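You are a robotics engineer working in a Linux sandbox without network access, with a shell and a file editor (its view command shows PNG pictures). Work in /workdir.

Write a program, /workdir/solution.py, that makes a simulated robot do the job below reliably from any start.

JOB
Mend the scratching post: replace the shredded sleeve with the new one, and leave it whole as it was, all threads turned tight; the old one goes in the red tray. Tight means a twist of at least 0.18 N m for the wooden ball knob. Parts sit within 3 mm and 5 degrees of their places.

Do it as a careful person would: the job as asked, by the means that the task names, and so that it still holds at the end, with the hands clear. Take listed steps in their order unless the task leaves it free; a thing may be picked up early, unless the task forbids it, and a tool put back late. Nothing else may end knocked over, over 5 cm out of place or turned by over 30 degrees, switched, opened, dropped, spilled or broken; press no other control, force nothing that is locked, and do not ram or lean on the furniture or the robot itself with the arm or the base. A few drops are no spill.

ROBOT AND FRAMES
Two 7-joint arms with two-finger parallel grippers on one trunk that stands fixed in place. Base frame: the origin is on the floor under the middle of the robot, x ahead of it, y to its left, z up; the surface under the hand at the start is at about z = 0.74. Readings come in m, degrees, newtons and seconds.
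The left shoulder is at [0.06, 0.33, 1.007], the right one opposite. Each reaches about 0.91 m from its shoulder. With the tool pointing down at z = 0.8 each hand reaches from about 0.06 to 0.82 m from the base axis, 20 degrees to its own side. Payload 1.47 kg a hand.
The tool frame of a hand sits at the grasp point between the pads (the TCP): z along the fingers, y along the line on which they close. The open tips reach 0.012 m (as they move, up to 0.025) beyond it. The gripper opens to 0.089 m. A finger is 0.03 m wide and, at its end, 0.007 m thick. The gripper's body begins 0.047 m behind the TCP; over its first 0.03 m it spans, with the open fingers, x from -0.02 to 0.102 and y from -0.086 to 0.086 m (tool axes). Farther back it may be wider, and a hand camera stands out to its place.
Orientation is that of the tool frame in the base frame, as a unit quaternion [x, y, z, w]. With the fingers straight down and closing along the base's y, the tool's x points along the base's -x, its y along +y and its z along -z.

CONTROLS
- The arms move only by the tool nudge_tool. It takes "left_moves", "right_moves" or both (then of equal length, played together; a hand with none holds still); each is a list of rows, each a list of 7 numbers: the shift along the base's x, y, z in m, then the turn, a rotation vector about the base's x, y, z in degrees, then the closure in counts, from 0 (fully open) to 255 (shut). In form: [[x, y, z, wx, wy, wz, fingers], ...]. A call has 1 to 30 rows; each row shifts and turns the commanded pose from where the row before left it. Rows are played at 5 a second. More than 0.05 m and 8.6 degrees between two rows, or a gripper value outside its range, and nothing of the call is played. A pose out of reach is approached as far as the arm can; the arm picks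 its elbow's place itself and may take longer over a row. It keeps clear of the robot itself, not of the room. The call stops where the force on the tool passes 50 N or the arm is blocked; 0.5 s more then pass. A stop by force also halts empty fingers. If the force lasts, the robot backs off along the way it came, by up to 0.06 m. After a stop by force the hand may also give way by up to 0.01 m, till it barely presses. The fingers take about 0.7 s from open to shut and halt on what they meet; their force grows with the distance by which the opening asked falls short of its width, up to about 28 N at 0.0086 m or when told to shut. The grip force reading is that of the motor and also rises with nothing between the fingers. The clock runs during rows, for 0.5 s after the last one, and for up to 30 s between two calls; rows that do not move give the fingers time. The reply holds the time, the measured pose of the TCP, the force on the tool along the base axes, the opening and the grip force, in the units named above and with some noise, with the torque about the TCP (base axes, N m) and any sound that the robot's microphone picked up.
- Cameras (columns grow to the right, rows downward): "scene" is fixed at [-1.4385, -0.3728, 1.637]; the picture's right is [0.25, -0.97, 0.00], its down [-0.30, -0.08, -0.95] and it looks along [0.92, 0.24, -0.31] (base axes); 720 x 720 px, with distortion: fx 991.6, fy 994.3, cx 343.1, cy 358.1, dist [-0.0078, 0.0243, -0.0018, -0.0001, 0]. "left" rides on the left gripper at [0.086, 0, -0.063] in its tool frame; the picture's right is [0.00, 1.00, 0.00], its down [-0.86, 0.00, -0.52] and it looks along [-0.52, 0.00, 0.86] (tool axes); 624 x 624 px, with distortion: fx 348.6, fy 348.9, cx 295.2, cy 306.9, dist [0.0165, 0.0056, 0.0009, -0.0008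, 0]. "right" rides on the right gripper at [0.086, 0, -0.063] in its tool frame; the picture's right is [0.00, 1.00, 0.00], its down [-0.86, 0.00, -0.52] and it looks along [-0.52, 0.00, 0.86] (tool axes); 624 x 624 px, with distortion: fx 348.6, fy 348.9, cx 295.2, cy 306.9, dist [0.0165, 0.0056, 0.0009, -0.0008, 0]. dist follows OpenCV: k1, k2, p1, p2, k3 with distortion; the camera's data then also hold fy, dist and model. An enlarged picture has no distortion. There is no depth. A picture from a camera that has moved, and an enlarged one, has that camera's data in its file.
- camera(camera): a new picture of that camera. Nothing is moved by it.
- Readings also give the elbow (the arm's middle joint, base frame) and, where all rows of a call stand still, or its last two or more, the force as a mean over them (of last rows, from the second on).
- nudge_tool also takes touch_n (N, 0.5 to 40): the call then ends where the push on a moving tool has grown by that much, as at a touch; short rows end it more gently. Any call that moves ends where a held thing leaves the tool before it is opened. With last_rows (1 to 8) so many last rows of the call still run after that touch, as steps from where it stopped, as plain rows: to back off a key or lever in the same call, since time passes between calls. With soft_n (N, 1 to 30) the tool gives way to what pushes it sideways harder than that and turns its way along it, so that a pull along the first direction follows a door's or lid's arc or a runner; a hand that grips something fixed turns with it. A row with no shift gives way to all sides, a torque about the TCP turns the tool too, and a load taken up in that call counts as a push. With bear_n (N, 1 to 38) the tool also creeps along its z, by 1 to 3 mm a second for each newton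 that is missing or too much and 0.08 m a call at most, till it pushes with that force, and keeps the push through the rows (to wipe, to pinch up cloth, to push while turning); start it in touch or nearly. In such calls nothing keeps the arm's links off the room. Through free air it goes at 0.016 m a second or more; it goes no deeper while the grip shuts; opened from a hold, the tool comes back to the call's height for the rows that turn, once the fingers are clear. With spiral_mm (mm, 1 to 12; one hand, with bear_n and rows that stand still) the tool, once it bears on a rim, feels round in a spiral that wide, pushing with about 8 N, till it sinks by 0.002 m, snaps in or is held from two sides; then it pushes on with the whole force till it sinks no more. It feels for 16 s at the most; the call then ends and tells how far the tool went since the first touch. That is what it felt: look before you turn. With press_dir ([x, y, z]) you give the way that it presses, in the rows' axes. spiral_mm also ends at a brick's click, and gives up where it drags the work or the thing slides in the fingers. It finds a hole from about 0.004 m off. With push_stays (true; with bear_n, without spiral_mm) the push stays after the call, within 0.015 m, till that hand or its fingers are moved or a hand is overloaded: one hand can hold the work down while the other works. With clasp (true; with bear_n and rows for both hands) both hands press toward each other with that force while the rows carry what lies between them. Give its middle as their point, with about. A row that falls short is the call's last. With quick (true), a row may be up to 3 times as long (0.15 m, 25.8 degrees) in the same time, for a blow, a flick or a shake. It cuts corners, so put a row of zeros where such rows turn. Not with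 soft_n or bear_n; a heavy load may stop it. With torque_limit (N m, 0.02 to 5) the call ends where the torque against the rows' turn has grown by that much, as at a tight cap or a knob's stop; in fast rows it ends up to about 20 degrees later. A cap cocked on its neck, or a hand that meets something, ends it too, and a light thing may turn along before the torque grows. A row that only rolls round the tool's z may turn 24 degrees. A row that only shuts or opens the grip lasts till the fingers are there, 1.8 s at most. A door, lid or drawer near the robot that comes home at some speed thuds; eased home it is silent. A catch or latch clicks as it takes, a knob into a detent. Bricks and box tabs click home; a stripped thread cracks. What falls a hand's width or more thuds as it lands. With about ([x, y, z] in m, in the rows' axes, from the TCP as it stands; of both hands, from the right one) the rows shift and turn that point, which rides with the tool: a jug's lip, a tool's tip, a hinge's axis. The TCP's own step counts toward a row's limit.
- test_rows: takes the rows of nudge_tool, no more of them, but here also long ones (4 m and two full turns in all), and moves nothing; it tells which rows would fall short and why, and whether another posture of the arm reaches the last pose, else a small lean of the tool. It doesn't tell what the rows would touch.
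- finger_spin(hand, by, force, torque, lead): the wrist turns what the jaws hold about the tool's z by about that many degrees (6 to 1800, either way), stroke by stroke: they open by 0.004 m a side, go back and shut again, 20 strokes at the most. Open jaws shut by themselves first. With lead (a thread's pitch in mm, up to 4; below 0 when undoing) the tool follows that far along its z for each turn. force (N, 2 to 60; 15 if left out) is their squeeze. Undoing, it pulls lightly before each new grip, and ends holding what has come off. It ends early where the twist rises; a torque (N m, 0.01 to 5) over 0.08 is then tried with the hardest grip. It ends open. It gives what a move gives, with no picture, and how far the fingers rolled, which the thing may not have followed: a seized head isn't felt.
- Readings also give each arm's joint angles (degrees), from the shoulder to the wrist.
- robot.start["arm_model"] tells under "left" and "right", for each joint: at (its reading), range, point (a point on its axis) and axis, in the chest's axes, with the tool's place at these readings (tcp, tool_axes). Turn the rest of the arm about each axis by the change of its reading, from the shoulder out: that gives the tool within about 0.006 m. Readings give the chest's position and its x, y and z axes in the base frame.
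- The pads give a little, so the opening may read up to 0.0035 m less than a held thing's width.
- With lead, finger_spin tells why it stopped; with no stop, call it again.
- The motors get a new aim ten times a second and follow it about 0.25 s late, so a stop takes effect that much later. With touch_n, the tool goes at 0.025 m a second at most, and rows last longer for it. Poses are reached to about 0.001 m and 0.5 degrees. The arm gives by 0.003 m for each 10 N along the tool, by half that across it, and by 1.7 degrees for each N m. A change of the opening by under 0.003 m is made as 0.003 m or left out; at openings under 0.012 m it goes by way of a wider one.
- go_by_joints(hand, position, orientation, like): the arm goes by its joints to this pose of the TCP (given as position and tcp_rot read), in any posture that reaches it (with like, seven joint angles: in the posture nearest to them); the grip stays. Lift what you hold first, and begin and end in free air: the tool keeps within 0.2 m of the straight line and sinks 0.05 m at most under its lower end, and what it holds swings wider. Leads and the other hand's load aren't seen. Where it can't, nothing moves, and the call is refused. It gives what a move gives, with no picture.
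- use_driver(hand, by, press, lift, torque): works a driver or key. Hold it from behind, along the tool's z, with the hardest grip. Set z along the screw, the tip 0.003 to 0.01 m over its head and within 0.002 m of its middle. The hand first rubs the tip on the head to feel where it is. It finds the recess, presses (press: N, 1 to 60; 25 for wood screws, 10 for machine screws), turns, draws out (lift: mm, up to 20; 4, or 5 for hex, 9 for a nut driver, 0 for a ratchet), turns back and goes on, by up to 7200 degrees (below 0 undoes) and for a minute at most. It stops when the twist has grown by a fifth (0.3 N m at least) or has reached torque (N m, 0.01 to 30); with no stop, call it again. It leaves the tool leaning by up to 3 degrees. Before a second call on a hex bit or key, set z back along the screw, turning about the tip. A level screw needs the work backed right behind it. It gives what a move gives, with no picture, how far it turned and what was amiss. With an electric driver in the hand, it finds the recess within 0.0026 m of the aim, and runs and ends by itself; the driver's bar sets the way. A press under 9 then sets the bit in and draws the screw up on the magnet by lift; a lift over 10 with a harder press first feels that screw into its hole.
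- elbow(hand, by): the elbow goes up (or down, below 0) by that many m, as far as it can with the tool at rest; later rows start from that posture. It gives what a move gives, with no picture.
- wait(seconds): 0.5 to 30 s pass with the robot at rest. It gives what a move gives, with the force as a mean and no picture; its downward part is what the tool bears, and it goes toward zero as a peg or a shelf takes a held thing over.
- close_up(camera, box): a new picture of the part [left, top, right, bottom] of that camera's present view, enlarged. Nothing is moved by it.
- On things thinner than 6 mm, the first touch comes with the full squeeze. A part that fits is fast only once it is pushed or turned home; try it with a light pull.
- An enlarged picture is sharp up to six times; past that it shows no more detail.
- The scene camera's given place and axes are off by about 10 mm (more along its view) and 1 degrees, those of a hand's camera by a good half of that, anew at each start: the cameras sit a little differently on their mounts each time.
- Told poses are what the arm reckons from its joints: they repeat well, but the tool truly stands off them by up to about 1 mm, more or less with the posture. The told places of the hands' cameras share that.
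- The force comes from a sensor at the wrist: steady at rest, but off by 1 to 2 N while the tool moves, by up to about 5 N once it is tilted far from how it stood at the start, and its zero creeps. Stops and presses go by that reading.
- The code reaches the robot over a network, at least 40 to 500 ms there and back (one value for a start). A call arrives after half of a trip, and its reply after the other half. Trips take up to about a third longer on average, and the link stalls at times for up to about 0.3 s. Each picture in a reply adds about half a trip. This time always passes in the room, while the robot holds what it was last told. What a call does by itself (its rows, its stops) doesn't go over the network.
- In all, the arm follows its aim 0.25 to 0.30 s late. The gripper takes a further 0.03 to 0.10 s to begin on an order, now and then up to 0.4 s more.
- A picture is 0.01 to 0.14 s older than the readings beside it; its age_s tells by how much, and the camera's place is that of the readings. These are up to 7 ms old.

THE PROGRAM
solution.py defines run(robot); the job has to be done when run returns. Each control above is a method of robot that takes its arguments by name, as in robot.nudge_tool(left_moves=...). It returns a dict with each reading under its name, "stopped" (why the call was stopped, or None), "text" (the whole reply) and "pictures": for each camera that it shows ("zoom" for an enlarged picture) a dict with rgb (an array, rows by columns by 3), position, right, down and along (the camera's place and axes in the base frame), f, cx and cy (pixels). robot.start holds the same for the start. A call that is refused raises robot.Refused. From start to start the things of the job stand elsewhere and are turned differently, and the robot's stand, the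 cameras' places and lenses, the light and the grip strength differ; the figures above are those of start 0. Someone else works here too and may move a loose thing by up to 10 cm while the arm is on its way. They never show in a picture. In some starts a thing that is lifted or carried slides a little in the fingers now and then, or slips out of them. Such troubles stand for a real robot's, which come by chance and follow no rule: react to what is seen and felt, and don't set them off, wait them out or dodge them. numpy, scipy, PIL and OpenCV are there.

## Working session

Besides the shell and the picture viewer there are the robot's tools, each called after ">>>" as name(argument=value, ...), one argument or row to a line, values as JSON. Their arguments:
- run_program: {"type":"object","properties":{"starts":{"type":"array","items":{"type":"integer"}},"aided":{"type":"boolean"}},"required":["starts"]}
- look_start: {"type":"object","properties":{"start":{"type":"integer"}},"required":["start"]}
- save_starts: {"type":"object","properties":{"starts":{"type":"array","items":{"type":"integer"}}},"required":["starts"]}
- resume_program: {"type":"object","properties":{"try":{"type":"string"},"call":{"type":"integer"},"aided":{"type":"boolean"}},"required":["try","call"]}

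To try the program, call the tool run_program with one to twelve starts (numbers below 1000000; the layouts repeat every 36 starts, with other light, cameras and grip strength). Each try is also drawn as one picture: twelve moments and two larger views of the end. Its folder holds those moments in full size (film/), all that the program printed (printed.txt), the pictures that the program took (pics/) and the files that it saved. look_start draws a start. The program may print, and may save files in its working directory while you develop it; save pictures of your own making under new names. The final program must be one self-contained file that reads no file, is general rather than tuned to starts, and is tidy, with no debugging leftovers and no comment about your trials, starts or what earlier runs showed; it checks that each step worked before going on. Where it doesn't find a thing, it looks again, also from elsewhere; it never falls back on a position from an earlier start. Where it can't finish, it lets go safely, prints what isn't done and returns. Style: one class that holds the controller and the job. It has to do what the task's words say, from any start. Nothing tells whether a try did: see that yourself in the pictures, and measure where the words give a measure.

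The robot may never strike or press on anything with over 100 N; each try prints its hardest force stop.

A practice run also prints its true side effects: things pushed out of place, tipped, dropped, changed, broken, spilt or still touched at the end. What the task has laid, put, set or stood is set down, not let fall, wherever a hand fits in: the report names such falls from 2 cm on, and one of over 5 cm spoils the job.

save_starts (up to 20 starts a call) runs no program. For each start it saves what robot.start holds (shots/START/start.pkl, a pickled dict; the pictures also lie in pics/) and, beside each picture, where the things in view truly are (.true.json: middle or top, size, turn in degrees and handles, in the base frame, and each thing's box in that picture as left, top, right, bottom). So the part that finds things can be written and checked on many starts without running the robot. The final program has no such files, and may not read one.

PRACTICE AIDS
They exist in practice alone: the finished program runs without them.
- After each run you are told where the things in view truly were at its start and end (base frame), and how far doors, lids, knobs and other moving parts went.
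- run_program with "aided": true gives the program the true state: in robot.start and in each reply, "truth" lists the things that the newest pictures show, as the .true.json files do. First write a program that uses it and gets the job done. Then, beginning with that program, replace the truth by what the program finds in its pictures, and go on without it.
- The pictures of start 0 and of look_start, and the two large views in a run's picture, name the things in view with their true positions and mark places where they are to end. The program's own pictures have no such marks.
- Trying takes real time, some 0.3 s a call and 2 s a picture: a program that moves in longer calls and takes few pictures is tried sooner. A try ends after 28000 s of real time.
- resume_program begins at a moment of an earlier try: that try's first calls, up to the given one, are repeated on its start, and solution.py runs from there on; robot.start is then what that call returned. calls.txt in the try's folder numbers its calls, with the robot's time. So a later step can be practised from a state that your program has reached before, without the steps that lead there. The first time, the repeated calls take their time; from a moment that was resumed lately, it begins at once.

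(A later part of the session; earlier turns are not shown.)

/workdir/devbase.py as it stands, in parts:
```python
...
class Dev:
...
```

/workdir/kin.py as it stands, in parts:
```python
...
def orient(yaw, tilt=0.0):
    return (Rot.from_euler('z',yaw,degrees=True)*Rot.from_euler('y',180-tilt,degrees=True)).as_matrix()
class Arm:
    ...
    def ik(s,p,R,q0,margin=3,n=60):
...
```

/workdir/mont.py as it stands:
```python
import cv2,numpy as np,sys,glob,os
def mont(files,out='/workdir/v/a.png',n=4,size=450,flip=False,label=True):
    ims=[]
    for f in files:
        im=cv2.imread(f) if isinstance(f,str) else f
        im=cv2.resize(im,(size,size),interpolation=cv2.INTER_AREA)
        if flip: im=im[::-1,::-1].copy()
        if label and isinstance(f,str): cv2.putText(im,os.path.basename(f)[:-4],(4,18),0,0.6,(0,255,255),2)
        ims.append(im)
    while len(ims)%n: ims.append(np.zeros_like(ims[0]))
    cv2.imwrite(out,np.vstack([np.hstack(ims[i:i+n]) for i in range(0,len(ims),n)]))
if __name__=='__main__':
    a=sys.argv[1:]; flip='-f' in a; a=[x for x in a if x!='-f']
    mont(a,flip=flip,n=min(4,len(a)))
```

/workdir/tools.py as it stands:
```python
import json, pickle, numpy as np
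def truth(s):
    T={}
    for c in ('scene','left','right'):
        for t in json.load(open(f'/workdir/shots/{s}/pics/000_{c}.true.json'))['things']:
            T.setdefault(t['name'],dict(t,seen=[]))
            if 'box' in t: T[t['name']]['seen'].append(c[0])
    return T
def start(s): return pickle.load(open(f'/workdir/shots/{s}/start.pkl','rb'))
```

```bash
cd /workdir && cat > t3.py <<'EOF'
from kin import *
np.set_printoptions(precision=1,suppress=True,linewidth=150)
S=start(0); A=Arm(S,'right'); L=Arm(S,'left')
q=np.radians(S['right_joint angles'])
for p,y,t in [([0.40,-0.14,1.18],15,0),([0.38,-0.02,1.18],0,-8),([0.40,0.08,1.15],-25,-15)]:
    q,ok=A.ik(np.array(p),orient(y,t),q); print(p,ok,np.degrees(q))
q=np.radians([28,10,5,85,0,80,130])
for p,y,t in [([0.50,-0.10,1.15],80,-12),([0.45,-0.20,1.12],60,20)]:
    q,ok=A.ik(np.array(p),orient(y,t),q); print(p,ok,np.degrees(q))
q=np.radians(S['left_joint angles'])
for p,y,t in [([0.36,0.2,1.18],0,-5),([0.30,0.45,1.2],30,0)]:
    q,ok=L.ik(np.array(p),orient(y,t),q); print(p,ok,np.degrees(q))
for s in range(36):
    S=start(s); print(s,S['left_position'],np.array(S['left_joint angles']),S['right_position'],np.array(S['right_joint angles']))
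print(np.degrees(A.lim),np.degrees(L.lim))
EOF
python3 t3.py
```

```text
[0.4, -0.14, 1.18] True [  33.7  -13.2   -3.7   95.5   -0.9   97.7 -165. ]
[0.38, -0.02, 1.18] True [  37.1    3.7    4.1   76.2    5.2  106.  -137.6]
[0.4, 0.08, 1.15] True [  40.    20.3    5.    60.7   12.7  104.  -107.7]
[0.5, -0.1, 1.15] True [ 29.3  14.9   4.   67.1 -10.1 106.1 131.1]
[0.45, -0.2, 1.12] True [ 18.3 -24.1  -6.2 120.2  12.9  70.5 129.4]
[0.36, 0.2, 1.18] True [  68.6  -26.2  -31.8  101.   -10.6  105.4 -142.5]
[0.3, 0.45, 1.2] True [  51.9  -51.6  -32.7  105.   -28.7  118.4 -134.4]
0 [0.3306, 0.21, 1.1571] [  65.9  -37.2  -25.1  113.9  -15.1  100.3 -137.3] [0.3818, -0.0874, 1.2045] [  35.5   -8.6    1.3   86.6    0.2  101.9 -143.1]
1 [0.3435, 0.1872, 1.2405] [  49.8  -22.2  -15.1   91.4   -6.   109.8 -146.3] [0.3784, -0.1019, 1.184] [  44.   -12.6   -6.9   94.2   -1.5   98.3 -142.9]
2 [0.3537, 0.1672, 1.2392] [  52.9  -18.9  -16.6   89.    -5.7  109.1 -144.8] [0.3601, -0.1537, 1.1861] [  69.2  -24.   -27.   100.6  -10.9  100.9 -137.9]
3 [0.3752, 0.1138, 1.2194] [  42.   -11.4   -6.2   86.7   -1.3  104.5 -144.3] [0.3511, -0.1733, 1.1926] [  66.5  -26.8  -25.2  101.6  -11.3  102.7 -138.9]
4 [0.3713, 0.1232, 1.1522] [  52.1  -18.6  -14.4  104.5   -4.5   93.6 -142. ] [0.3521, -0.1707, 1.2361] [  69.8  -22.3  -27.4   90.   -10.8  109.6 -139.5]
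5 [0.2982, 0.2543, 1.2451] [  68.9  -38.1  -23.6   97.1  -16.2  117.6 -137.7] [0.3122, -0.0728, 1.2378] [  40.8  -13.5    3.7   85.4    0.9  108.1 -135.3]
6 [0.3395, 0.1958, 1.2144] [  56.8  -27.2  -19.5   99.1   -9.2  106.5 -143.2] [0.367, -0.134, 1.2077] [  59.3  -16.9  -20.2   92.7   -5.9  103.3 -141.4]
7 [0.382, 0.085, 1.1661] [  40.3  -11.3   -2.6   96.    -0.5   95.2 -142.3] [0.3296, -0.2117, 1.2343] [  69.6  -30.6  -26.    95.4  -13.9  112.  -138.5]
8 [0.3558, 0.1642, 1.2421] [  52.6  -17.8  -16.5   87.5   -5.3  109.6 -144.9] [0.365, -0.1415, 1.1509] [  60.4  -22.7  -21.3  107.1   -8.1   94.2 -139.9]
9 [0.3403, 0.1942, 1.1713] [  64.7  -32.4  -24.4  109.   -12.8  100.7 -138.6] [0.3881, -0.0556, 1.2226] [  33.9   -1.8    5.8   76.     0.2  105.8 -140.2]
10 [0.336, 0.2013, 1.1953] [  68.   -32.5  -25.6  104.2  -14.   105.3 -137.8] [0.4579, -0.0669, 1.2017] [  14.3    7.3   22.    69.4   -2.8  103.8 -144.5]
11 [0.318, 0.2285, 1.1864] [  68.1  -39.2  -25.   109.3  -16.3  106.6 -136.5] [0.4586, -0.0661, 1.1665] [  24.9    3.6    9.1   79.7   -0.6   96.7 -146. ]
12 [0.3066, 0.3467, 1.2081] [  71.9  -52.1  -29.4  105.3  -26.6  120.  -141.3] [0.318, 0.0415, 1.2109] [  50.     2.2    5.5   73.5   -0.3  104.3 -124.6]
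13 [0.2932, 0.2598, 1.2232] [  61.6  -40.3  -20.8  103.8  -14.5  114.  -140.5] [0.3903, -0.0312, 1.1948] [  36.7   -1.     5.3   80.2    0.1  100.8 -137.9]
14 [0.3673, 0.1353, 1.2493] [  51.1  -11.9  -14.8   81.1   -3.2  110.3 -144.6] [0.3633, -0.1468, 1.1977] [  65.3  -21.   -24.5   97.    -8.8  102.1 -139.7]
15 [0.3447, 0.1848, 1.2554] [  45.8  -19.3  -12.7   86.5   -4.5  112.5 -147.9] [0.3679, -0.1361, 1.2186] [  60.   -16.1  -21.    89.9   -5.9  105.1 -141.7]
16 [0.3725, 0.1222, 1.1611] [  37.5  -17.1   -3.1  102.3   -0.9   94.7 -145.4] [0.3576, -0.159, 1.2215] [  70.   -21.7  -27.6   92.4  -10.3  106.8 -139. ]
17 [0.325, 0.2186, 1.2163] [  73.7  -35.4  -27.5  100.8  -16.6  110.6 -135.3] [0.3742, -0.1145, 1.1732] [  55.   -16.1  -16.3   98.7   -4.4   96.6 -141.2]
18 [0.3354, 0.2027, 1.2077] [  83.1  -36.1  -32.3  100.8  -19.5  109.7 -130.9] [0.3871, -0.062, 1.2007] [  34.9   -5.     4.1   83.6    0.3  101.5 -141. ]
19 [0.3447, 0.1865, 1.2131] [  76.7  -29.7  -30.5   97.8  -15.3  107.9 -135.1] [0.3888, -0.0463, 1.194] [  35.3   -3.3    5.2   82.8    0.3  100.5 -139.4]
20 [0.3623, 0.148, 1.1842] [  36.   -19.7   -3.7  100.6   -1.2   99.1 -147.7] [0.3026, -0.1041, 1.2563] [  40.1  -16.5    2.    84.4    0.6  112.1 -137.7]
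21 [0.3211, 0.2243, 1.1653] [  60.7  -38.4  -22.1  113.9  -13.8  102.  -139.8] [0.3156, -0.0551, 1.2324] [  41.8  -11.2    4.2   84.1    0.9  107.1 -133.8]
22 [0.4342, 0.3302, 1.0958] [-53.6 -28.5  40.4 115.   18.   87.6 162.7] [0.3271, -0.33, 1.2296] [  74.1  -45.3  -31.6   98.2  -25.6  120.  -142.7]
23 [0.3535, 0.1683, 1.1658] [  63.7  -27.3  -23.7  107.2  -10.8   98.1 -139.2] [0.3657, -0.1409, 1.192] [  61.4  -19.8  -21.8   97.7   -7.3  100.7 -140.6]
24 [0.3079, 0.2424, 1.162] [  59.7  -42.4  -21.5  116.5  -14.7  103.4 -140. ] [0.3882, -0.0564, 1.2201] [  31.4   -2.3    8.    77.     0.5  105.2 -140.3]
25 [0.3163, 0.0531, 1.2342] [  37.8  -10.7    7.7   83.1    1.5  107.5 -134.1] [0.3181, -0.2275, 1.2169] [  69.7  -36.2  -25.3  101.8  -15.8  111.  -136.9]
26 [0.4204, 0.1927, 1.1949] [ 101.6  -30.4  -53.1   91.   -25.1  106.8 -135.1] [0.3778, -0.1027, 1.17] [  47.4  -13.8   -9.7   97.6   -2.3   96.  -142.2]
27 [0.3077, 0.09, 1.2552] [  43.9  -14.2    0.2   82.6    0.1  111.6 -135.9] [0.3416, -0.1922, 1.1582] [  64.4  -33.   -24.3  111.8  -13.2   98.6 -138.4]
28 [0.3847, 0.0741, 1.2023] [  37.8   -6.8    0.4   85.1    0.1  101.7 -141.8] [0.3219, -0.223, 1.236] [  68.7  -32.7  -25.    96.4  -14.5  113.  -138.4]
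29 [0.3515, 0.1732, 1.2345] [  37.2  -19.3   -6.2   90.9   -2.2  108.2 -149.2] [0.364, -0.1444, 1.2225] [  63.9  -17.9  -23.8   90.3   -7.4  105.9 -140.9]
30 [0.3546, 0.1655, 1.1898] [  46.6  -22.8  -12.1  101.5   -4.8  100.7 -145.7] [0.3675, -0.1351, 1.2407] [  56.   -13.2  -18.3   83.6   -4.3  108.9 -143.3]
31 [0.38, 0.0949, 1.2202] [  37.9   -8.3   -1.4   83.5   -0.2  104.8 -143.5] [0.3242, -0.2183, 1.2044] [  69.6  -35.5  -25.7  103.8  -15.5  108.5 -136.6]
32 [0.3401, 0.1947, 1.1777] [  49.5  -29.2  -15.2  107.9   -7.5  100.4 -145.2] [0.3048, -0.0992, 1.2519] [  39.1  -16.2    3.    85.     0.9  111.1 -137.6]
33 [0.377, 0.1061, 1.1588] [  42.1  -14.8   -5.6  100.6   -1.4   94.2 -143.3] [0.3298, -0.2109, 1.2456] [  73.9  -30.1  -28.1   92.1  -14.9  114.2 -137.2]
34 [0.3685, 0.1313, 1.1929] [  59.9  -17.8  -20.4   96.1   -6.3  100.7 -140.9] [0.34, -0.1947, 1.1664] [  64.6  -32.8  -24.3  110.1  -13.1  100.1 -138.5]
35 [0.3747, 0.1159, 1.2105] [  42.2  -12.5   -6.4   89.3   -1.4  103.1 -144.5] [0.3219, -0.2231, 1.206] [  69.2  -36.3  -25.4  104.   -15.6  108.9 -136.8]
[[-175.  175.]
 [-116.  118.]
 [-175.  175.]
 [  -3.  181.]
 [-175.  175.]
 [ -95.  178.]
 [-175.  175.]] [[-175.  175.]
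 [-116.  118.]
 [-175.  175.]
 [  -3.  181.]
 [-175.  175.]
 [ -95.  178.]
 [-175.  175.]]
```

```bash
cd /workdir && cat devbase.py > solution.py; cat >> solution.py <<'EOF'
def run(robot):
    d=Dev(robot); out=[]; log=open('log.txt','w')
    def keep(tag,h,r):
        out.append(dict(tag=tag,hand=h,pic=r['pictures'][h],p=r[h+'_position'],q=r[h+'_tcp_rot'],w=r[h+'_gripper_width'],truth=r.get('truth')))
    def go(h,p,yaw,tilt,like):
        try:
            d.last=robot.go_by_joints(hand=h,position=p,orientation=orient(yaw,tilt).as_quat().tolist(),like=like)
        except robot.Refused as e:
            print('refused',h,p,e); return
        print(h,d.last['time'],d.last[h+'_position'],d.last[h+'_joint angles'],d.last['stopped'],file=log)
    def look(tag,h):
        robot.wait(seconds=0.5)
        keep(tag,h,robot.camera(camera=h))
    keep('l0','left',robot.start); keep('r0','right',robot.start)
    go('left',[0.36,0.2,1.18],0,-5,[35,-15,0,95,0,105,-150]); look('l1','left')
    go('left',[0.38,0.40,1.2],-35,0,[-12,-20,0,100,0,100,157]); look('l2','left')
    go('right',[0.40,-0.14,1.18],15,0,[30,-13,0,95,0,98,-165]); look('r1','right')
    go('right',[0.38,-0.02,1.18],0,-8,[40,4,0,76,5,106,-138]); look('r2','right')
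    go('right',[0.40,0.08,1.15],-25,-15,[44,20,0,61,13,104,-108]); look('r3','right')
    go('right',[0.50,-0.10,1.15],80,-12,[31,15,0,67,-10,106,131]); look('r4','right')
    go('right',[0.45,-0.20,1.12],60,20,[14,-24,0,120,13,70,129]); look('r5','right')
    pickle.dump(dict(views=out,start={k:v for k,v in robot.start.items() if k!='pictures'}),open('survey.pkl','wb'))
EOF
```

```text
(no output)
```

>>> run_program(
  starts=[0,22,23],
  aided=true,
)

```text
start 0: the program crashed; ended at 4 s after 3 calls; force stops 0; side effects: none; picture: runs/011_start0/film.png
truly, at the start (base frame, m): scratching post base middle [0.573, 0.133, 0.861], turned -6.0 degrees; new sleeve middle [0.402, -0.024, 0.791], turned -179.0 degrees; blue sleeve middle [0.573, 0.133, 0.917], turned -6.0 degrees; wooden ball knob middle [0.573, 0.133, 0.997], turned -6.0 degrees; shredded sleeve middle [0.573, 0.133, 0.815], turned -6.0 degrees; post scrap top [0.349, 0.131, 0.744], turned 4.0 degrees; red tray middle [0.349, 0.131, 0.752], turned 4.0 degrees
truly, at the end (base frame, m): scratching post base middle [0.573, 0.133, 0.861], turned -6.0 degrees; new sleeve middle [0.402, -0.024, 0.791], turned -179.0 degrees; blue sleeve middle [0.573, 0.133, 0.917], turned -6.0 degrees; wooden ball knob middle [0.573, 0.133, 0.997], turned -6.0 degrees; shredded sleeve middle [0.573, 0.133, 0.815], turned -6.0 degrees; post scrap top [0.349, 0.131, 0.744], turned 4.0 degrees; red tray middle [0.349, 0.131, 0.752], turned 4.0 degrees
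Traceback (most recent call last):
  File "solution.py", line 59, in run
    go('left',[0.36,0.2,1.18],0,-5,[35,-15,0,95,0,105,-150]); look('l1','left')
                                                              ~~~~^^^^^^^^^^^^^
  File "solution.py", line 57, in look
    keep(tag,h,robot.camera(camera=h))
    ~~~~^^^^^^^^^^^^^^^^^^^^^^^^^^^^^^
  File "solution.py", line 48, in keep
    out.append(dict(tag=tag,hand=h,pic=r['pictures'][h],p=r[h+'_position'],q=r[h+'_tcp_rot'],w=r[h+'_gripper_width'],truth=r.get('truth')))
                                                          ~^^^^^^^^^^^^^^^
KeyError: 'left_position'

start 22: the program crashed; ended at 9 s after 3 calls; force stops 0; side effects: none; picture: runs/011_start22/film.png
truly, at the start (base frame, m): scratching post base middle [0.528, 0.049, 0.861], turned 16.0 degrees; new sleeve middle [0.325, -0.14, 0.791], turned 20.0 degrees; blue sleeve middle [0.528, 0.049, 0.917], turned 16.0 degrees; wooden ball knob middle [0.528, 0.049, 0.997], turned 16.0 degrees; shredded sleeve middle [0.528, 0.049, 0.815], turned 16.0 degrees; post scrap top [0.295, 0.008, 0.744], turned 5.0 degrees; leaflet middle [0.441, 0.31, 0.873], turned 3.0 degrees
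truly, at the end (base frame, m): scratching post base middle [0.528, 0.049, 0.861], turned 16.0 degrees; new sleeve middle [0.325, -0.14, 0.791], turned 20.0 degrees; blue sleeve middle [0.528, 0.049, 0.917], turned 16.0 degrees; wooden ball knob middle [0.528, 0.049, 0.997], turned 16.0 degrees; shredded sleeve middle [0.528, 0.049, 0.815], turned 16.0 degrees; post scrap top [0.295, 0.008, 0.744], turned 5.0 degrees; leaflet middle [0.441, 0.31, 0.873], turned 3.0 degrees
Traceback (most recent call last):
  File "solution.py", line 59, in run
    go('left',[0.36,0.2,1.18],0,-5,[35,-15,0,95,0,105,-150]); look('l1','left')
                                                              ~~~~^^^^^^^^^^^^^
  File "solution.py", line 57, in look
    keep(tag,h,robot.camera(camera=h))
    ~~~~^^^^^^^^^^^^^^^^^^^^^^^^^^^^^^
  File "solution.py", line 48, in keep
    out.append(dict(tag=tag,hand=h,pic=r['pictures'][h],p=r[h+'_position'],q=r[h+'_tcp_rot'],w=r[h+'_gripper_width'],truth=r.get('truth')))
                                                          ~^^^^^^^^^^^^^^^
KeyError: 'left_position'

start 23: the program crashed; ended at 4 s after 3 calls; force stops 0; side effects: none; picture: runs/011_start23/film.png
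truly, at the start (base frame, m): scratching post base middle [0.655, -0.021, 0.861], turned 12.0 degrees; new sleeve middle [0.385, -0.113, 0.791], turned -100.0 degrees; blue sleeve middle [0.655, -0.021, 0.917], turned 12.0 degrees; wooden ball knob middle [0.655, -0.021, 0.997], turned 12.0 degrees; shredded sleeve middle [0.655, -0.021, 0.815], turned 12.0 degrees; post scrap top [0.406, 0.055, 0.744], turned -1.0 degrees; leaflet middle [0.554, 0.305, 0.873], turned 3.0 degrees; red tray middle [0.406, 0.055, 0.752], turned -1.0 degrees
truly, at the end (base frame, m): scratching post base middle [0.655, -0.021, 0.861], turned 12.0 degrees; new sleeve middle [0.385, -0.113, 0.791], turned -100.0 degrees; blue sleeve middle [0.655, -0.021, 0.917], turned 12.0 degrees; wooden ball knob middle [0.655, -0.021, 0.997], turned 12.0 degrees; shredded sleeve middle [0.655, -0.021, 0.815], turned 12.0 degrees; post scrap top [0.406, 0.055, 0.744], turned -1.0 degrees; leaflet middle [0.554, 0.305, 0.873], turned 3.0 degrees
Traceback (most recent call last):
  File "solution.py", line 59, in run
    go('left',[0.36,0.2,1.18],0,-5,[35,-15,0,95,0,105,-150]); look('l1','left')
                                                              ~~~~^^^^^^^^^^^^^
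  File "solution.py", line 57, in look
    keep(tag,h,robot.camera(camera=h))
    ~~~~^^^^^^^^^^^^^^^^^^^^^^^^^^^^^^
  File "solution.py", line 48, in keep
    out.append(dict(tag=tag,hand=h,pic=r['pictures'][h],p=r[h+'_position'],q=r[h+'_tcp_rot'],w=r[h+'_gripper_width'],truth=r.get('truth')))
                                                          ~^^^^^^^^^^^^^^^
KeyError: 'left_position'
```

```bash
cd /workdir && python3 - <<'EOF'
s=open('solution.py').read()
s=s.replace("p=r[h+'_position'],q=r[h+'_tcp_rot'],w=r[h+'_gripper_width']","p=d.last[h+'_position'],q=d.last[h+'_tcp_rot'],w=d.last[h+'_gripper_width']").replace("        robot.wait(seconds=0.5)","        d.last=robot.wait(seconds=0.5)")
open('solution.py','w').write(s)
EOF
```

```text
(no output)
```

>>> run_program(
  starts=[0,22,23],
  aided=true,
)

```text
start 0: the program ran to its end; ended at 35 s after 21 calls; force stops 0; side effects: none; picture: runs/012_start0/film.png
truly, at the start (base frame, m): scratching post base middle [0.573, 0.133, 0.861], turned -6.0 degrees; new sleeve middle [0.402, -0.024, 0.791], turned -179.0 degrees; blue sleeve middle [0.573, 0.133, 0.917], turned -6.0 degrees; wooden ball knob middle [0.573, 0.133, 0.997], turned -6.0 degrees; shredded sleeve middle [0.573, 0.133, 0.815], turned -6.0 degrees; post scrap top [0.349, 0.131, 0.744], turned 4.0 degrees; red tray middle [0.349, 0.131, 0.752], turned 4.0 degrees
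truly, at the end (base frame, m): scratching post base middle [0.573, 0.133, 0.861], turned -6.0 degrees; new sleeve middle [0.402, -0.024, 0.791], turned -179.0 degrees; blue sleeve middle [0.573, 0.133, 0.917], turned -6.0 degrees; wooden ball knob middle [0.573, 0.133, 0.997], turned -6.0 degrees; shredded sleeve middle [0.573, 0.133, 0.815], turned -6.0 degrees; post scrap top [0.349, 0.131, 0.744], turned 4.0 degrees; leaflet middle [0.561, 0.44, 0.873], turned -10.0 degrees

start 22: the program ran to its end; ended at 37 s after 21 calls; force stops 0; side effects: none; picture: runs/012_start22/film.png
truly, at the start (base frame, m): scratching post base middle [0.528, 0.049, 0.861], turned 16.0 degrees; new sleeve middle [0.325, -0.14, 0.791], turned 20.0 degrees; blue sleeve middle [0.528, 0.049, 0.917], turned 16.0 degrees; wooden ball knob middle [0.528, 0.049, 0.997], turned 16.0 degrees; shredded sleeve middle [0.528, 0.049, 0.815], turned 16.0 degrees; post scrap top [0.295, 0.008, 0.744], turned 5.0 degrees; leaflet middle [0.441, 0.31, 0.873], turned 3.0 degrees
truly, at the end (base frame, m): scratching post base middle [0.528, 0.049, 0.861], turned 16.0 degrees; new sleeve middle [0.325, -0.14, 0.791], turned 20.0 degrees; blue sleeve middle [0.528, 0.049, 0.917], turned 16.0 degrees; wooden ball knob middle [0.528, 0.049, 0.997], turned 16.0 degrees; shredded sleeve middle [0.528, 0.049, 0.815], turned 16.0 degrees; post scrap top [0.295, 0.008, 0.744], turned 5.0 degrees; leaflet middle [0.441, 0.31, 0.873], turned 3.0 degrees

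start 23: the program ran to its end; ended at 36 s after 21 calls; force stops 0; side effects: none; picture: runs/012_start23/film.png
truly, at the start (base frame, m): scratching post base middle [0.655, -0.021, 0.861], turned 12.0 degrees; new sleeve middle [0.385, -0.113, 0.791], turned -100.0 degrees; blue sleeve middle [0.655, -0.021, 0.917], turned 12.0 degrees; wooden ball knob middle [0.655, -0.021, 0.997], turned 12.0 degrees; shredded sleeve middle [0.655, -0.021, 0.815], turned 12.0 degrees; post scrap top [0.406, 0.055, 0.744], turned -1.0 degrees; leaflet middle [0.554, 0.305, 0.873], turned 3.0 degrees; red tray middle [0.406, 0.055, 0.752], turned -1.0 degrees
truly, at the end (base frame, m): scratching post base middle [0.655, -0.021, 0.861], turned 12.0 degrees; new sleeve middle [0.385, -0.113, 0.791], turned -100.0 degrees; blue sleeve middle [0.655, -0.021, 0.917], turned 12.0 degrees; wooden ball knob middle [0.655, -0.021, 0.997], turned 12.0 degrees; shredded sleeve middle [0.655, -0.021, 0.815], turned 12.0 degrees; post scrap top [0.406, 0.055, 0.744], turned -1.0 degrees; leaflet middle [0.554, 0.305, 0.873], turned 3.0 degrees
```

```bash
cd /workdir && cat runs/012_start22/log.txt; python3 - <<'EOF'
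import pickle,cv2
from mont import mont
ims=[]
for s in (22,23):
    D=pickle.load(open(f'runs/012_start{s}/survey.pkl','rb'))
    for v in D['views']:
        if v['tag'] in('l1','r1','r2','r3','r4','r5'):
            im=v['pic']['rgb'][:,:,::-1].copy(); cv2.putText(im,v['tag'],(5,30),0,1,(0,255,255),2); ims.append(im)
mont(ims,n=4,size=450)
print({k:v for k,v in D['views'][3]['pic'].items() if k!='rgb'})
EOF
```

```text
left 7.0 [0.3597, 0.1995, 1.1801] [29.0, -20.7, -5.0, 101.2, 0.1, 104.0, -155.5] None
left 15.1 [0.3797, 0.4002, 1.2001] [2.3, -23.6, -10.0, 100.6, -4.0, 102.6, 137.5] None
right 19.1 [0.3996, -0.1397, 1.1803] [30.3, -13.2, -0.8, 95.4, -0.4, 97.8, -165.6] None
right 22.0 [0.3792, -0.0202, 1.1801] [34.8, 3.6, 6.6, 76.3, 5.0, 106.0, -137.3] None
right 25.0 [0.3998, 0.0795, 1.1499] [42.4, 20.3, 1.4, 60.6, 14.1, 104.4, -108.4] None
right 32.2 [0.4998, -0.0999, 1.1505] [35.8, 14.8, -4.4, 67.1, -8.2, 105.9, 129.8] None
right 35.5 [0.4491, -0.2006, 1.1202] [11.9, -24.0, -1.2, 120.1, 15.2, 71.3, 127.4] None
{'position': array([0.3104, 0.4489, 1.2627]), 'right': array([5.733e-01, 8.193e-01, 8.000e-04]), 'down': array([ 0.7005, -0.4907,  0.5181]), 'along': array([ 0.4249, -0.2964, -0.8553]), 'f': 348.6, 'cx': 295.2, 'cy': 306.9, 'fy': 348.9, 'dist': array([ 0.0165,  0.0056,  0.0009, -0.0008,  0.    ]), 'model': 'radial', 'age_s': 0.029}
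```

View /workdir/v/a.png

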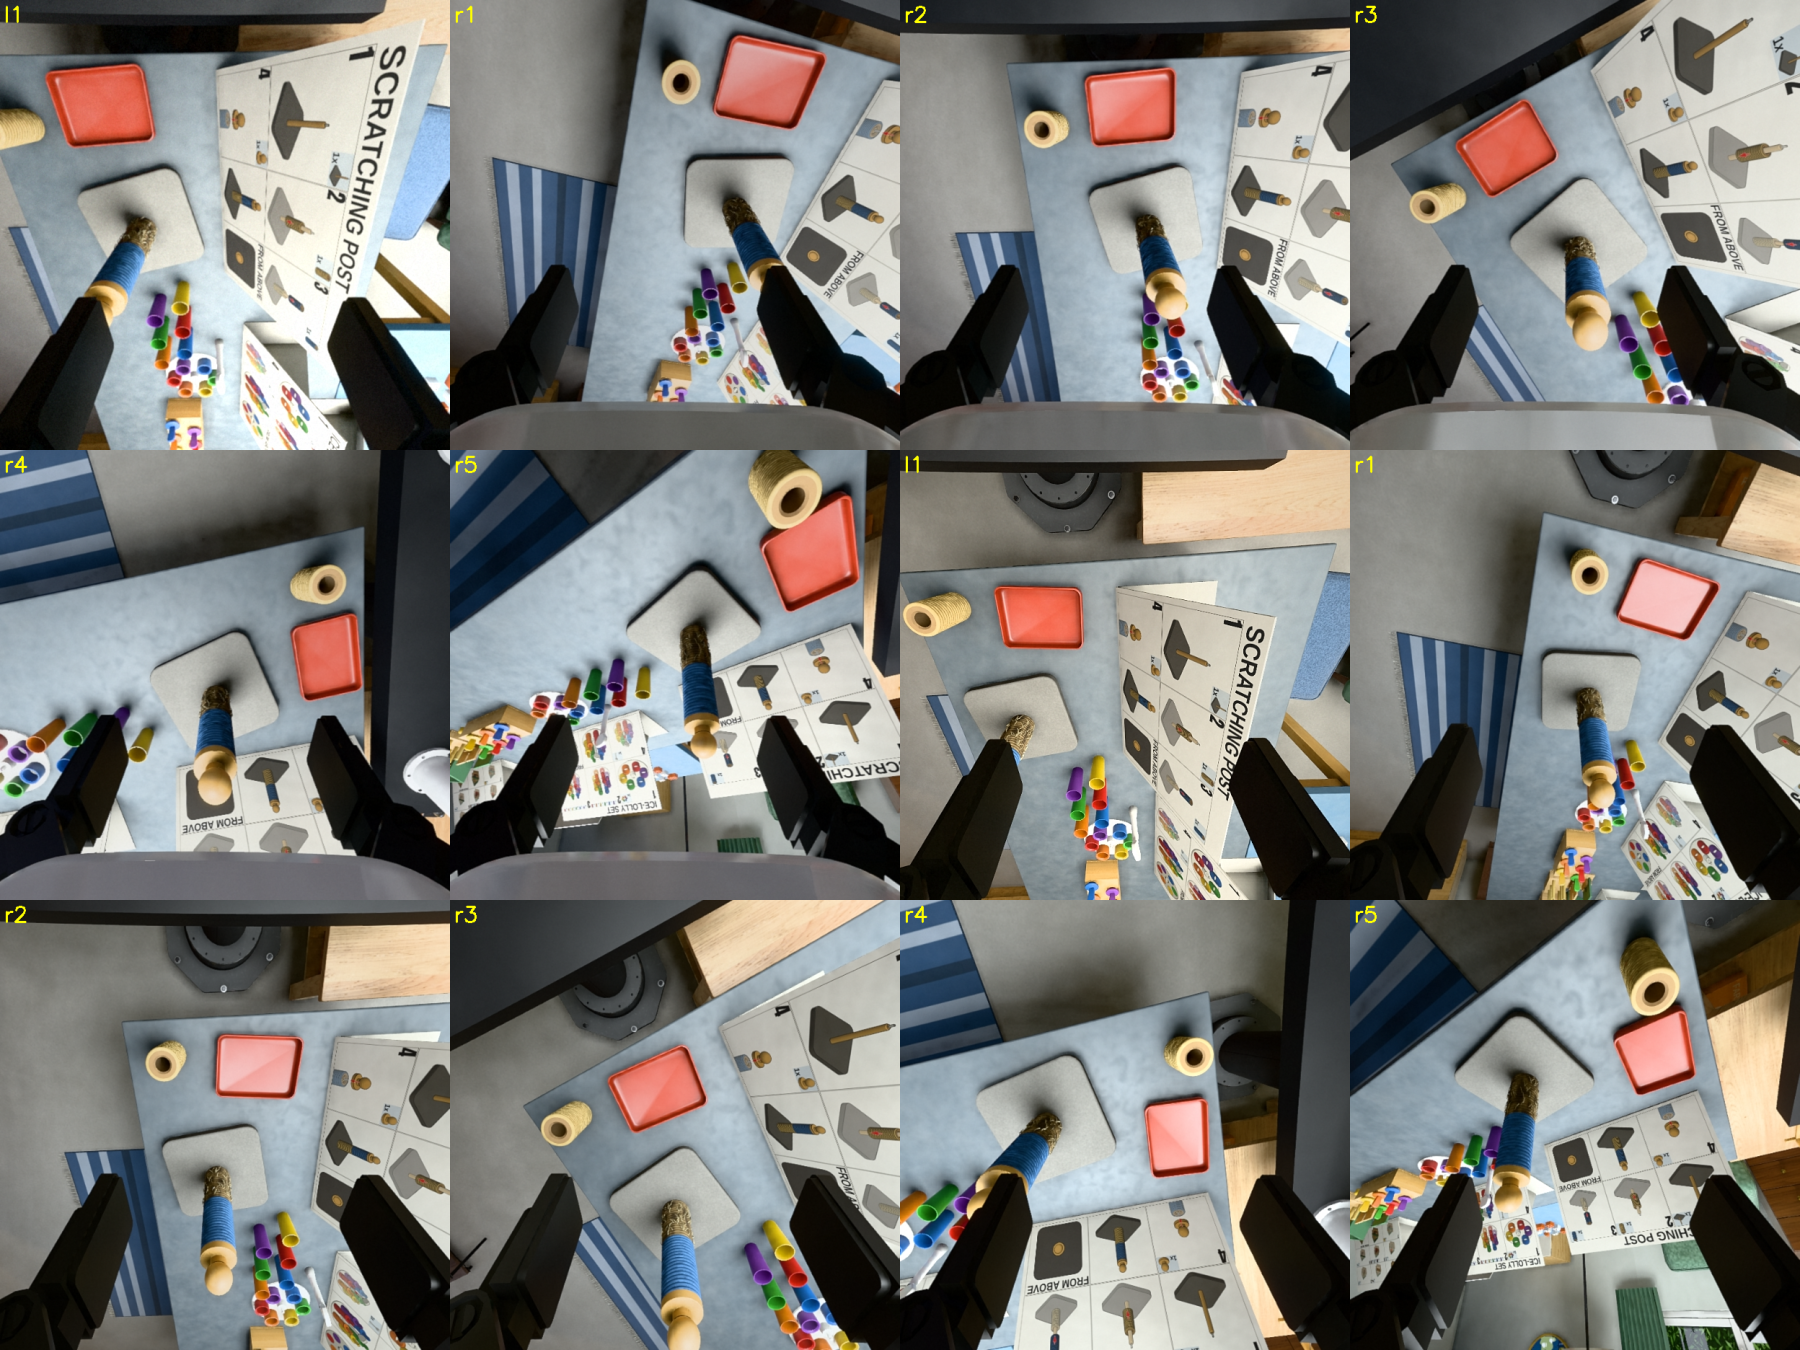

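>>> run_program(
  starts=[1,3,4,7,10,12,18,25,28,30,31,34],
  aided=true,
)

```text
start 1: the program ran to its end; ended at 31 s after 21 calls; force stops 0; side effects: none; picture: runs/013_start1/film.png
truly, at the start (base frame, m): scratching post base middle [0.588, 0.066, 0.861], turned 7.0 degrees; new sleeve middle [0.455, -0.133, 0.791], turned -16.0 degrees; blue sleeve middle [0.588, 0.066, 0.917], turned 7.0 degrees; wooden ball knob middle [0.588, 0.066, 0.997], turned 7.0 degrees; shredded sleeve middle [0.588, 0.066, 0.815], turned 7.0 degrees; post scrap top [0.357, 0.149, 0.744], turned -13.0 degrees
truly, at the end (base frame, m): scratching post base middle [0.588, 0.066, 0.861], turned 7.0 degrees; new sleeve middle [0.455, -0.133, 0.791], turned -16.0 degrees; blue sleeve middle [0.588, 0.066, 0.917], turned 7.0 degrees; wooden ball knob middle [0.588, 0.066, 0.997], turned 7.0 degrees; shredded sleeve middle [0.588, 0.066, 0.815], turned 7.0 degrees; post scrap top [0.357, 0.149, 0.744], turned -13.0 degrees; leaflet middle [0.623, 0.413, 0.873], turned -5.0 degrees

start 3: the program ran to its end; ended at 29 s after 21 calls; force stops 0; side effects: none; picture: runs/013_start3/film.png
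truly, at the start (base frame, m): scratching post base middle [0.626, -0.073, 0.861], turned -31.0 degrees; new sleeve middle [0.364, 0.044, 0.791], turned 5.0 degrees; blue sleeve middle [0.626, -0.073, 0.917], turned -31.0 degrees; wooden ball knob middle [0.626, -0.073, 0.997], turned -31.0 degrees; shredded sleeve middle [0.626, -0.073, 0.815], turned -31.0 degrees; post scrap top [0.489, 0.136, 0.744], turned -50.0 degrees
truly, at the end (base frame, m): scratching post base middle [0.626, -0.073, 0.861], turned -31.0 degrees; new sleeve middle [0.364, 0.044, 0.791], turned 5.0 degrees; blue sleeve middle [0.626, -0.073, 0.917], turned -31.0 degrees; wooden ball knob middle [0.626, -0.073, 0.997], turned -31.0 degrees; shredded sleeve middle [0.626, -0.073, 0.815], turned -31.0 degrees; post scrap top [0.489, 0.136, 0.744], turned -50.0 degrees

start 4: the program ran to its end; ended at 29 s after 21 calls; force stops 0; side effects: none; picture: runs/013_start4/film.png
truly, at the start (base frame, m): scratching post base middle [0.592, -0.082, 0.861], turned -14.0 degrees; new sleeve middle [0.408, -0.136, 0.791], turned 101.0 degrees; blue sleeve middle [0.592, -0.082, 0.917], turned -14.0 degrees; wooden ball knob middle [0.592, -0.082, 0.997], turned -14.0 degrees; shredded sleeve middle [0.592, -0.082, 0.815], turned -14.0 degrees; post scrap top [0.38, 0.086, 0.744], turned -16.0 degrees; red tray middle [0.38, 0.086, 0.752], turned -16.0 degrees
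truly, at the end (base frame, m): scratching post base middle [0.592, -0.082, 0.861], turned -14.0 degrees; new sleeve middle [0.408, -0.136, 0.791], turned 101.0 degrees; blue sleeve middle [0.592, -0.082, 0.917], turned -14.0 degrees; wooden ball knob middle [0.592, -0.082, 0.997], turned -14.0 degrees; shredded sleeve middle [0.592, -0.082, 0.815], turned -14.0 degrees; post scrap top [0.38, 0.086, 0.744], turned -16.0 degrees; leaflet middle [0.549, 0.381, 0.873], turned 3.0 degrees

start 7: the program ran to its end; ended at 29 s after 21 calls; force stops 0; side effects: none; picture: runs/013_start7/film.png
truly, at the start (base frame, m): scratching post base middle [0.62, -0.148, 0.861], turned -21.0 degrees; new sleeve middle [0.38, -0.21, 0.791], turned -147.0 degrees; blue sleeve middle [0.62, -0.148, 0.917], turned -21.0 degrees; wooden ball knob middle [0.62, -0.148, 0.997], turned -21.0 degrees; shredded sleeve middle [0.62, -0.148, 0.815], turned -21.0 degrees; post scrap top [0.405, -0.013, 0.744], turned -11.0 degrees; red tray middle [0.405, -0.013, 0.752], turned -11.0 degrees
truly, at the end (base frame, m): scratching post base middle [0.62, -0.148, 0.861], turned -21.0 degrees; new sleeve middle [0.38, -0.21, 0.791], turned -147.0 degrees; blue sleeve middle [0.62, -0.148, 0.917], turned -21.0 degrees; wooden ball knob middle [0.62, -0.148, 0.997], turned -21.0 degrees; shredded sleeve middle [0.62, -0.148, 0.815], turned -21.0 degrees; post scrap top [0.405, -0.013, 0.744], turned -11.0 degrees; red tray middle [0.405, -0.013, 0.752], turned -11.0 degrees

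start 10: the program ran to its end; ended at 30 s after 21 calls; force stops 0; side effects: none; picture: runs/013_start10/film.png
truly, at the start (base frame, m): scratching post base middle [0.567, 0.088, 0.861], turned -14.0 degrees; new sleeve middle [0.355, 0.048, 0.791], turned -63.0 degrees; blue sleeve middle [0.567, 0.088, 0.917], turned -14.0 degrees; wooden ball knob middle [0.567, 0.088, 0.997], turned -14.0 degrees; shredded sleeve middle [0.567, 0.088, 0.815], turned -14.0 degrees; post scrap top [0.331, 0.189, 0.744], turned 1.0 degrees; red tray middle [0.331, 0.189, 0.752], turned 1.0 degrees
truly, at the end (base frame, m): scratching post base middle [0.567, 0.088, 0.861], turned -14.0 degrees; new sleeve middle [0.355, 0.048, 0.791], turned -63.0 degrees; blue sleeve middle [0.567, 0.088, 0.917], turned -14.0 degrees; wooden ball knob middle [0.567, 0.088, 0.997], turned -14.0 degrees; shredded sleeve middle [0.567, 0.088, 0.815], turned -14.0 degrees; post scrap top [0.331, 0.189, 0.744], turned 1.0 degrees; leaflet middle [0.444, 0.532, 0.873], turned 1.0 degrees

start 12: the program ran to its end; ended at 35 s after 21 calls; force stops 0; side effects: none; picture: runs/013_start12/film.png
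truly, at the start (base frame, m): scratching post base middle [0.535, 0.262, 0.861], turned 4.0 degrees; new sleeve middle [0.418, 0.068, 0.791], turned 36.0 degrees; blue sleeve middle [0.535, 0.262, 0.917], turned 4.0 degrees; wooden ball knob middle [0.535, 0.262, 0.997], turned 4.0 degrees; shredded sleeve middle [0.535, 0.262, 0.815], turned 4.0 degrees; post scrap top [0.307, 0.294, 0.744], turned 29.0 degrees
truly, at the end (base frame, m): scratching post base middle [0.535, 0.262, 0.861], turned 4.0 degrees; new sleeve middle [0.418, 0.068, 0.791], turned 36.0 degrees; blue sleeve middle [0.535, 0.262, 0.917], turned 4.0 degrees; wooden ball knob middle [0.535, 0.262, 0.997], turned 4.0 degrees; shredded sleeve middle [0.535, 0.262, 0.815], turned 4.0 degrees; post scrap top [0.307, 0.294, 0.744], turned 29.0 degrees; leaflet middle [0.426, 0.582, 0.873], turned 17.0 degrees

start 18: the program ran to its end; ended at 31 s after 21 calls; force stops 0; side effects: none; picture: runs/013_start18/film.png
truly, at the start (base frame, m): scratching post base middle [0.582, 0.131, 0.861], turned 5.0 degrees; new sleeve middle [0.538, -0.067, 0.791], turned 68.0 degrees; blue sleeve middle [0.582, 0.131, 0.917], turned 5.0 degrees; wooden ball knob middle [0.582, 0.131, 0.997], turned 5.0 degrees; shredded sleeve middle [0.582, 0.131, 0.815], turned 5.0 degrees; post scrap top [0.351, -0.005, 0.744], turned -13.0 degrees
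truly, at the end (base frame, m): scratching post base middle [0.582, 0.131, 0.861], turned 5.0 degrees; new sleeve middle [0.538, -0.067, 0.791], turned 68.0 degrees; blue sleeve middle [0.582, 0.131, 0.917], turned 5.0 degrees; wooden ball knob middle [0.582, 0.131, 0.997], turned 5.0 degrees; shredded sleeve middle [0.582, 0.131, 0.815], turned 5.0 degrees; post scrap top [0.351, -0.005, 0.744], turned -13.0 degrees; red tray middle [0.351, -0.005, 0.752], turned -13.0 degrees; leaflet middle [0.6, 0.406, 0.873], turned -2.0 degrees

start 25: the program ran to its end; ended at 29 s after 21 calls; force stops 0; side effects: none; picture: runs/013_start25/film.png
truly, at the start (base frame, m): scratching post base middle [0.595, -0.12, 0.861], turned -10.0 degrees; new sleeve middle [0.353, -0.185, 0.791], turned -34.0 degrees; blue sleeve middle [0.595, -0.12, 0.917], turned -10.0 degrees; wooden ball knob middle [0.595, -0.12, 0.997], turned -10.0 degrees; shredded sleeve middle [0.595, -0.12, 0.815], turned -10.0 degrees; post scrap top [0.372, -0.023, 0.744], turned -24.0 degrees
truly, at the end (base frame, m): scratching post base middle [0.595, -0.12, 0.861], turned -10.0 degrees; new sleeve middle [0.353, -0.185, 0.791], turned -34.0 degrees; blue sleeve middle [0.595, -0.12, 0.917], turned -10.0 degrees; wooden ball knob middle [0.595, -0.12, 0.997], turned -10.0 degrees; shredded sleeve middle [0.595, -0.12, 0.815], turned -10.0 degrees; post scrap top [0.372, -0.023, 0.744], turned -24.0 degrees; red tray middle [0.372, -0.023, 0.752], turned -24.0 degrees

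start 28: the program ran to its end; ended at 30 s after 21 calls; force stops 0; side effects: none; picture: runs/013_start28/film.png
truly, at the start (base frame, m): scratching post base middle [0.591, -0.155, 0.861], turned -45.0 degrees; new sleeve middle [0.315, -0.218, 0.791], turned 95.0 degrees; blue sleeve middle [0.591, -0.155, 0.917], turned -45.0 degrees; wooden ball knob middle [0.591, -0.155, 0.997], turned -45.0 degrees; shredded sleeve middle [0.591, -0.155, 0.815], turned -45.0 degrees; post scrap top [0.424, -0.004, 0.744], turned -26.0 degrees
truly, at the end (base frame, m): scratching post base middle [0.591, -0.155, 0.861], turned -45.0 degrees; new sleeve middle [0.315, -0.218, 0.791], turned 95.0 degrees; blue sleeve middle [0.591, -0.155, 0.917], turned -45.0 degrees; wooden ball knob middle [0.591, -0.155, 0.997], turned -45.0 degrees; shredded sleeve middle [0.591, -0.155, 0.815], turned -45.0 degrees; post scrap top [0.424, -0.004, 0.744], turned -26.0 degrees; red tray middle [0.424, -0.004, 0.752], turned -26.0 degrees

start 30: the program ran to its end; ended at 34 s after 21 calls; force stops 0; side effects: none; picture: runs/013_start30/film.png
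truly, at the start (base frame, m): scratching post base middle [0.624, 0.015, 0.861], turned -41.0 degrees; new sleeve middle [0.355, -0.033, 0.791], turned 63.0 degrees; blue sleeve middle [0.624, 0.015, 0.917], turned -41.0 degrees; wooden ball knob middle [0.624, 0.015, 0.997], turned -41.0 degrees; shredded sleeve middle [0.624, 0.015, 0.815], turned -41.0 degrees; post scrap top [0.46, 0.167, 0.744], turned -38.0 degrees
truly, at the end (base frame, m): scratching post base middle [0.624, 0.015, 0.861], turned -41.0 degrees; new sleeve middle [0.355, -0.033, 0.791], turned 63.0 degrees; blue sleeve middle [0.624, 0.015, 0.917], turned -41.0 degrees; wooden ball knob middle [0.624, 0.015, 0.997], turned -41.0 degrees; shredded sleeve middle [0.624, 0.015, 0.815], turned -41.0 degrees; post scrap top [0.46, 0.167, 0.744], turned -38.0 degrees

start 31: the program ran to its end; ended at 32 s after 21 calls; force stops 0; side effects: none; picture: runs/013_start31/film.png
truly, at the start (base frame, m): scratching post base middle [0.664, -0.06, 0.861], turned 8.0 degrees; new sleeve middle [0.366, -0.131, 0.791], turned -98.0 degrees; blue sleeve middle [0.664, -0.06, 0.917], turned 8.0 degrees; wooden ball knob middle [0.664, -0.06, 0.997], turned 8.0 degrees; shredded sleeve middle [0.664, -0.06, 0.815], turned 8.0 degrees; post scrap top [0.428, 0.018, 0.744], turned -16.0 degrees
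truly, at the end (base frame, m): scratching post base middle [0.664, -0.06, 0.861], turned 8.0 degrees; new sleeve middle [0.366, -0.131, 0.791], turned -98.0 degrees; blue sleeve middle [0.664, -0.06, 0.917], turned 8.0 degrees; wooden ball knob middle [0.664, -0.06, 0.997], turned 8.0 degrees; shredded sleeve middle [0.664, -0.06, 0.815], turned 8.0 degrees; post scrap top [0.428, 0.018, 0.744], turned -16.0 degrees; red tray middle [0.428, 0.018, 0.752], turned -16.0 degrees

start 34: the program ran to its end; ended at 36 s after 21 calls; force stops 0; side effects: none; picture: runs/013_start34/film.png
truly, at the start (base frame, m): scratching post base middle [0.597, -0.059, 0.861], turned -29.0 degrees; new sleeve middle [0.38, -0.045, 0.791], turned -56.0 degrees; blue sleeve middle [0.597, -0.059, 0.917], turned -29.0 degrees; wooden ball knob middle [0.597, -0.059, 0.997], turned -29.0 degrees; shredded sleeve middle [0.597, -0.059, 0.815], turned -29.0 degrees; post scrap top [0.468, 0.169, 0.744], turned -21.0 degrees
truly, at the end (base frame, m): scratching post base middle [0.597, -0.059, 0.861], turned -29.0 degrees; new sleeve middle [0.38, -0.045, 0.791], turned -56.0 degrees; blue sleeve middle [0.597, -0.059, 0.917], turned -29.0 degrees; wooden ball knob middle [0.597, -0.059, 0.997], turned -29.0 degrees; shredded sleeve middle [0.597, -0.059, 0.815], turned -29.0 degrees; post scrap top [0.468, 0.169, 0.744], turned -21.0 degrees
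```

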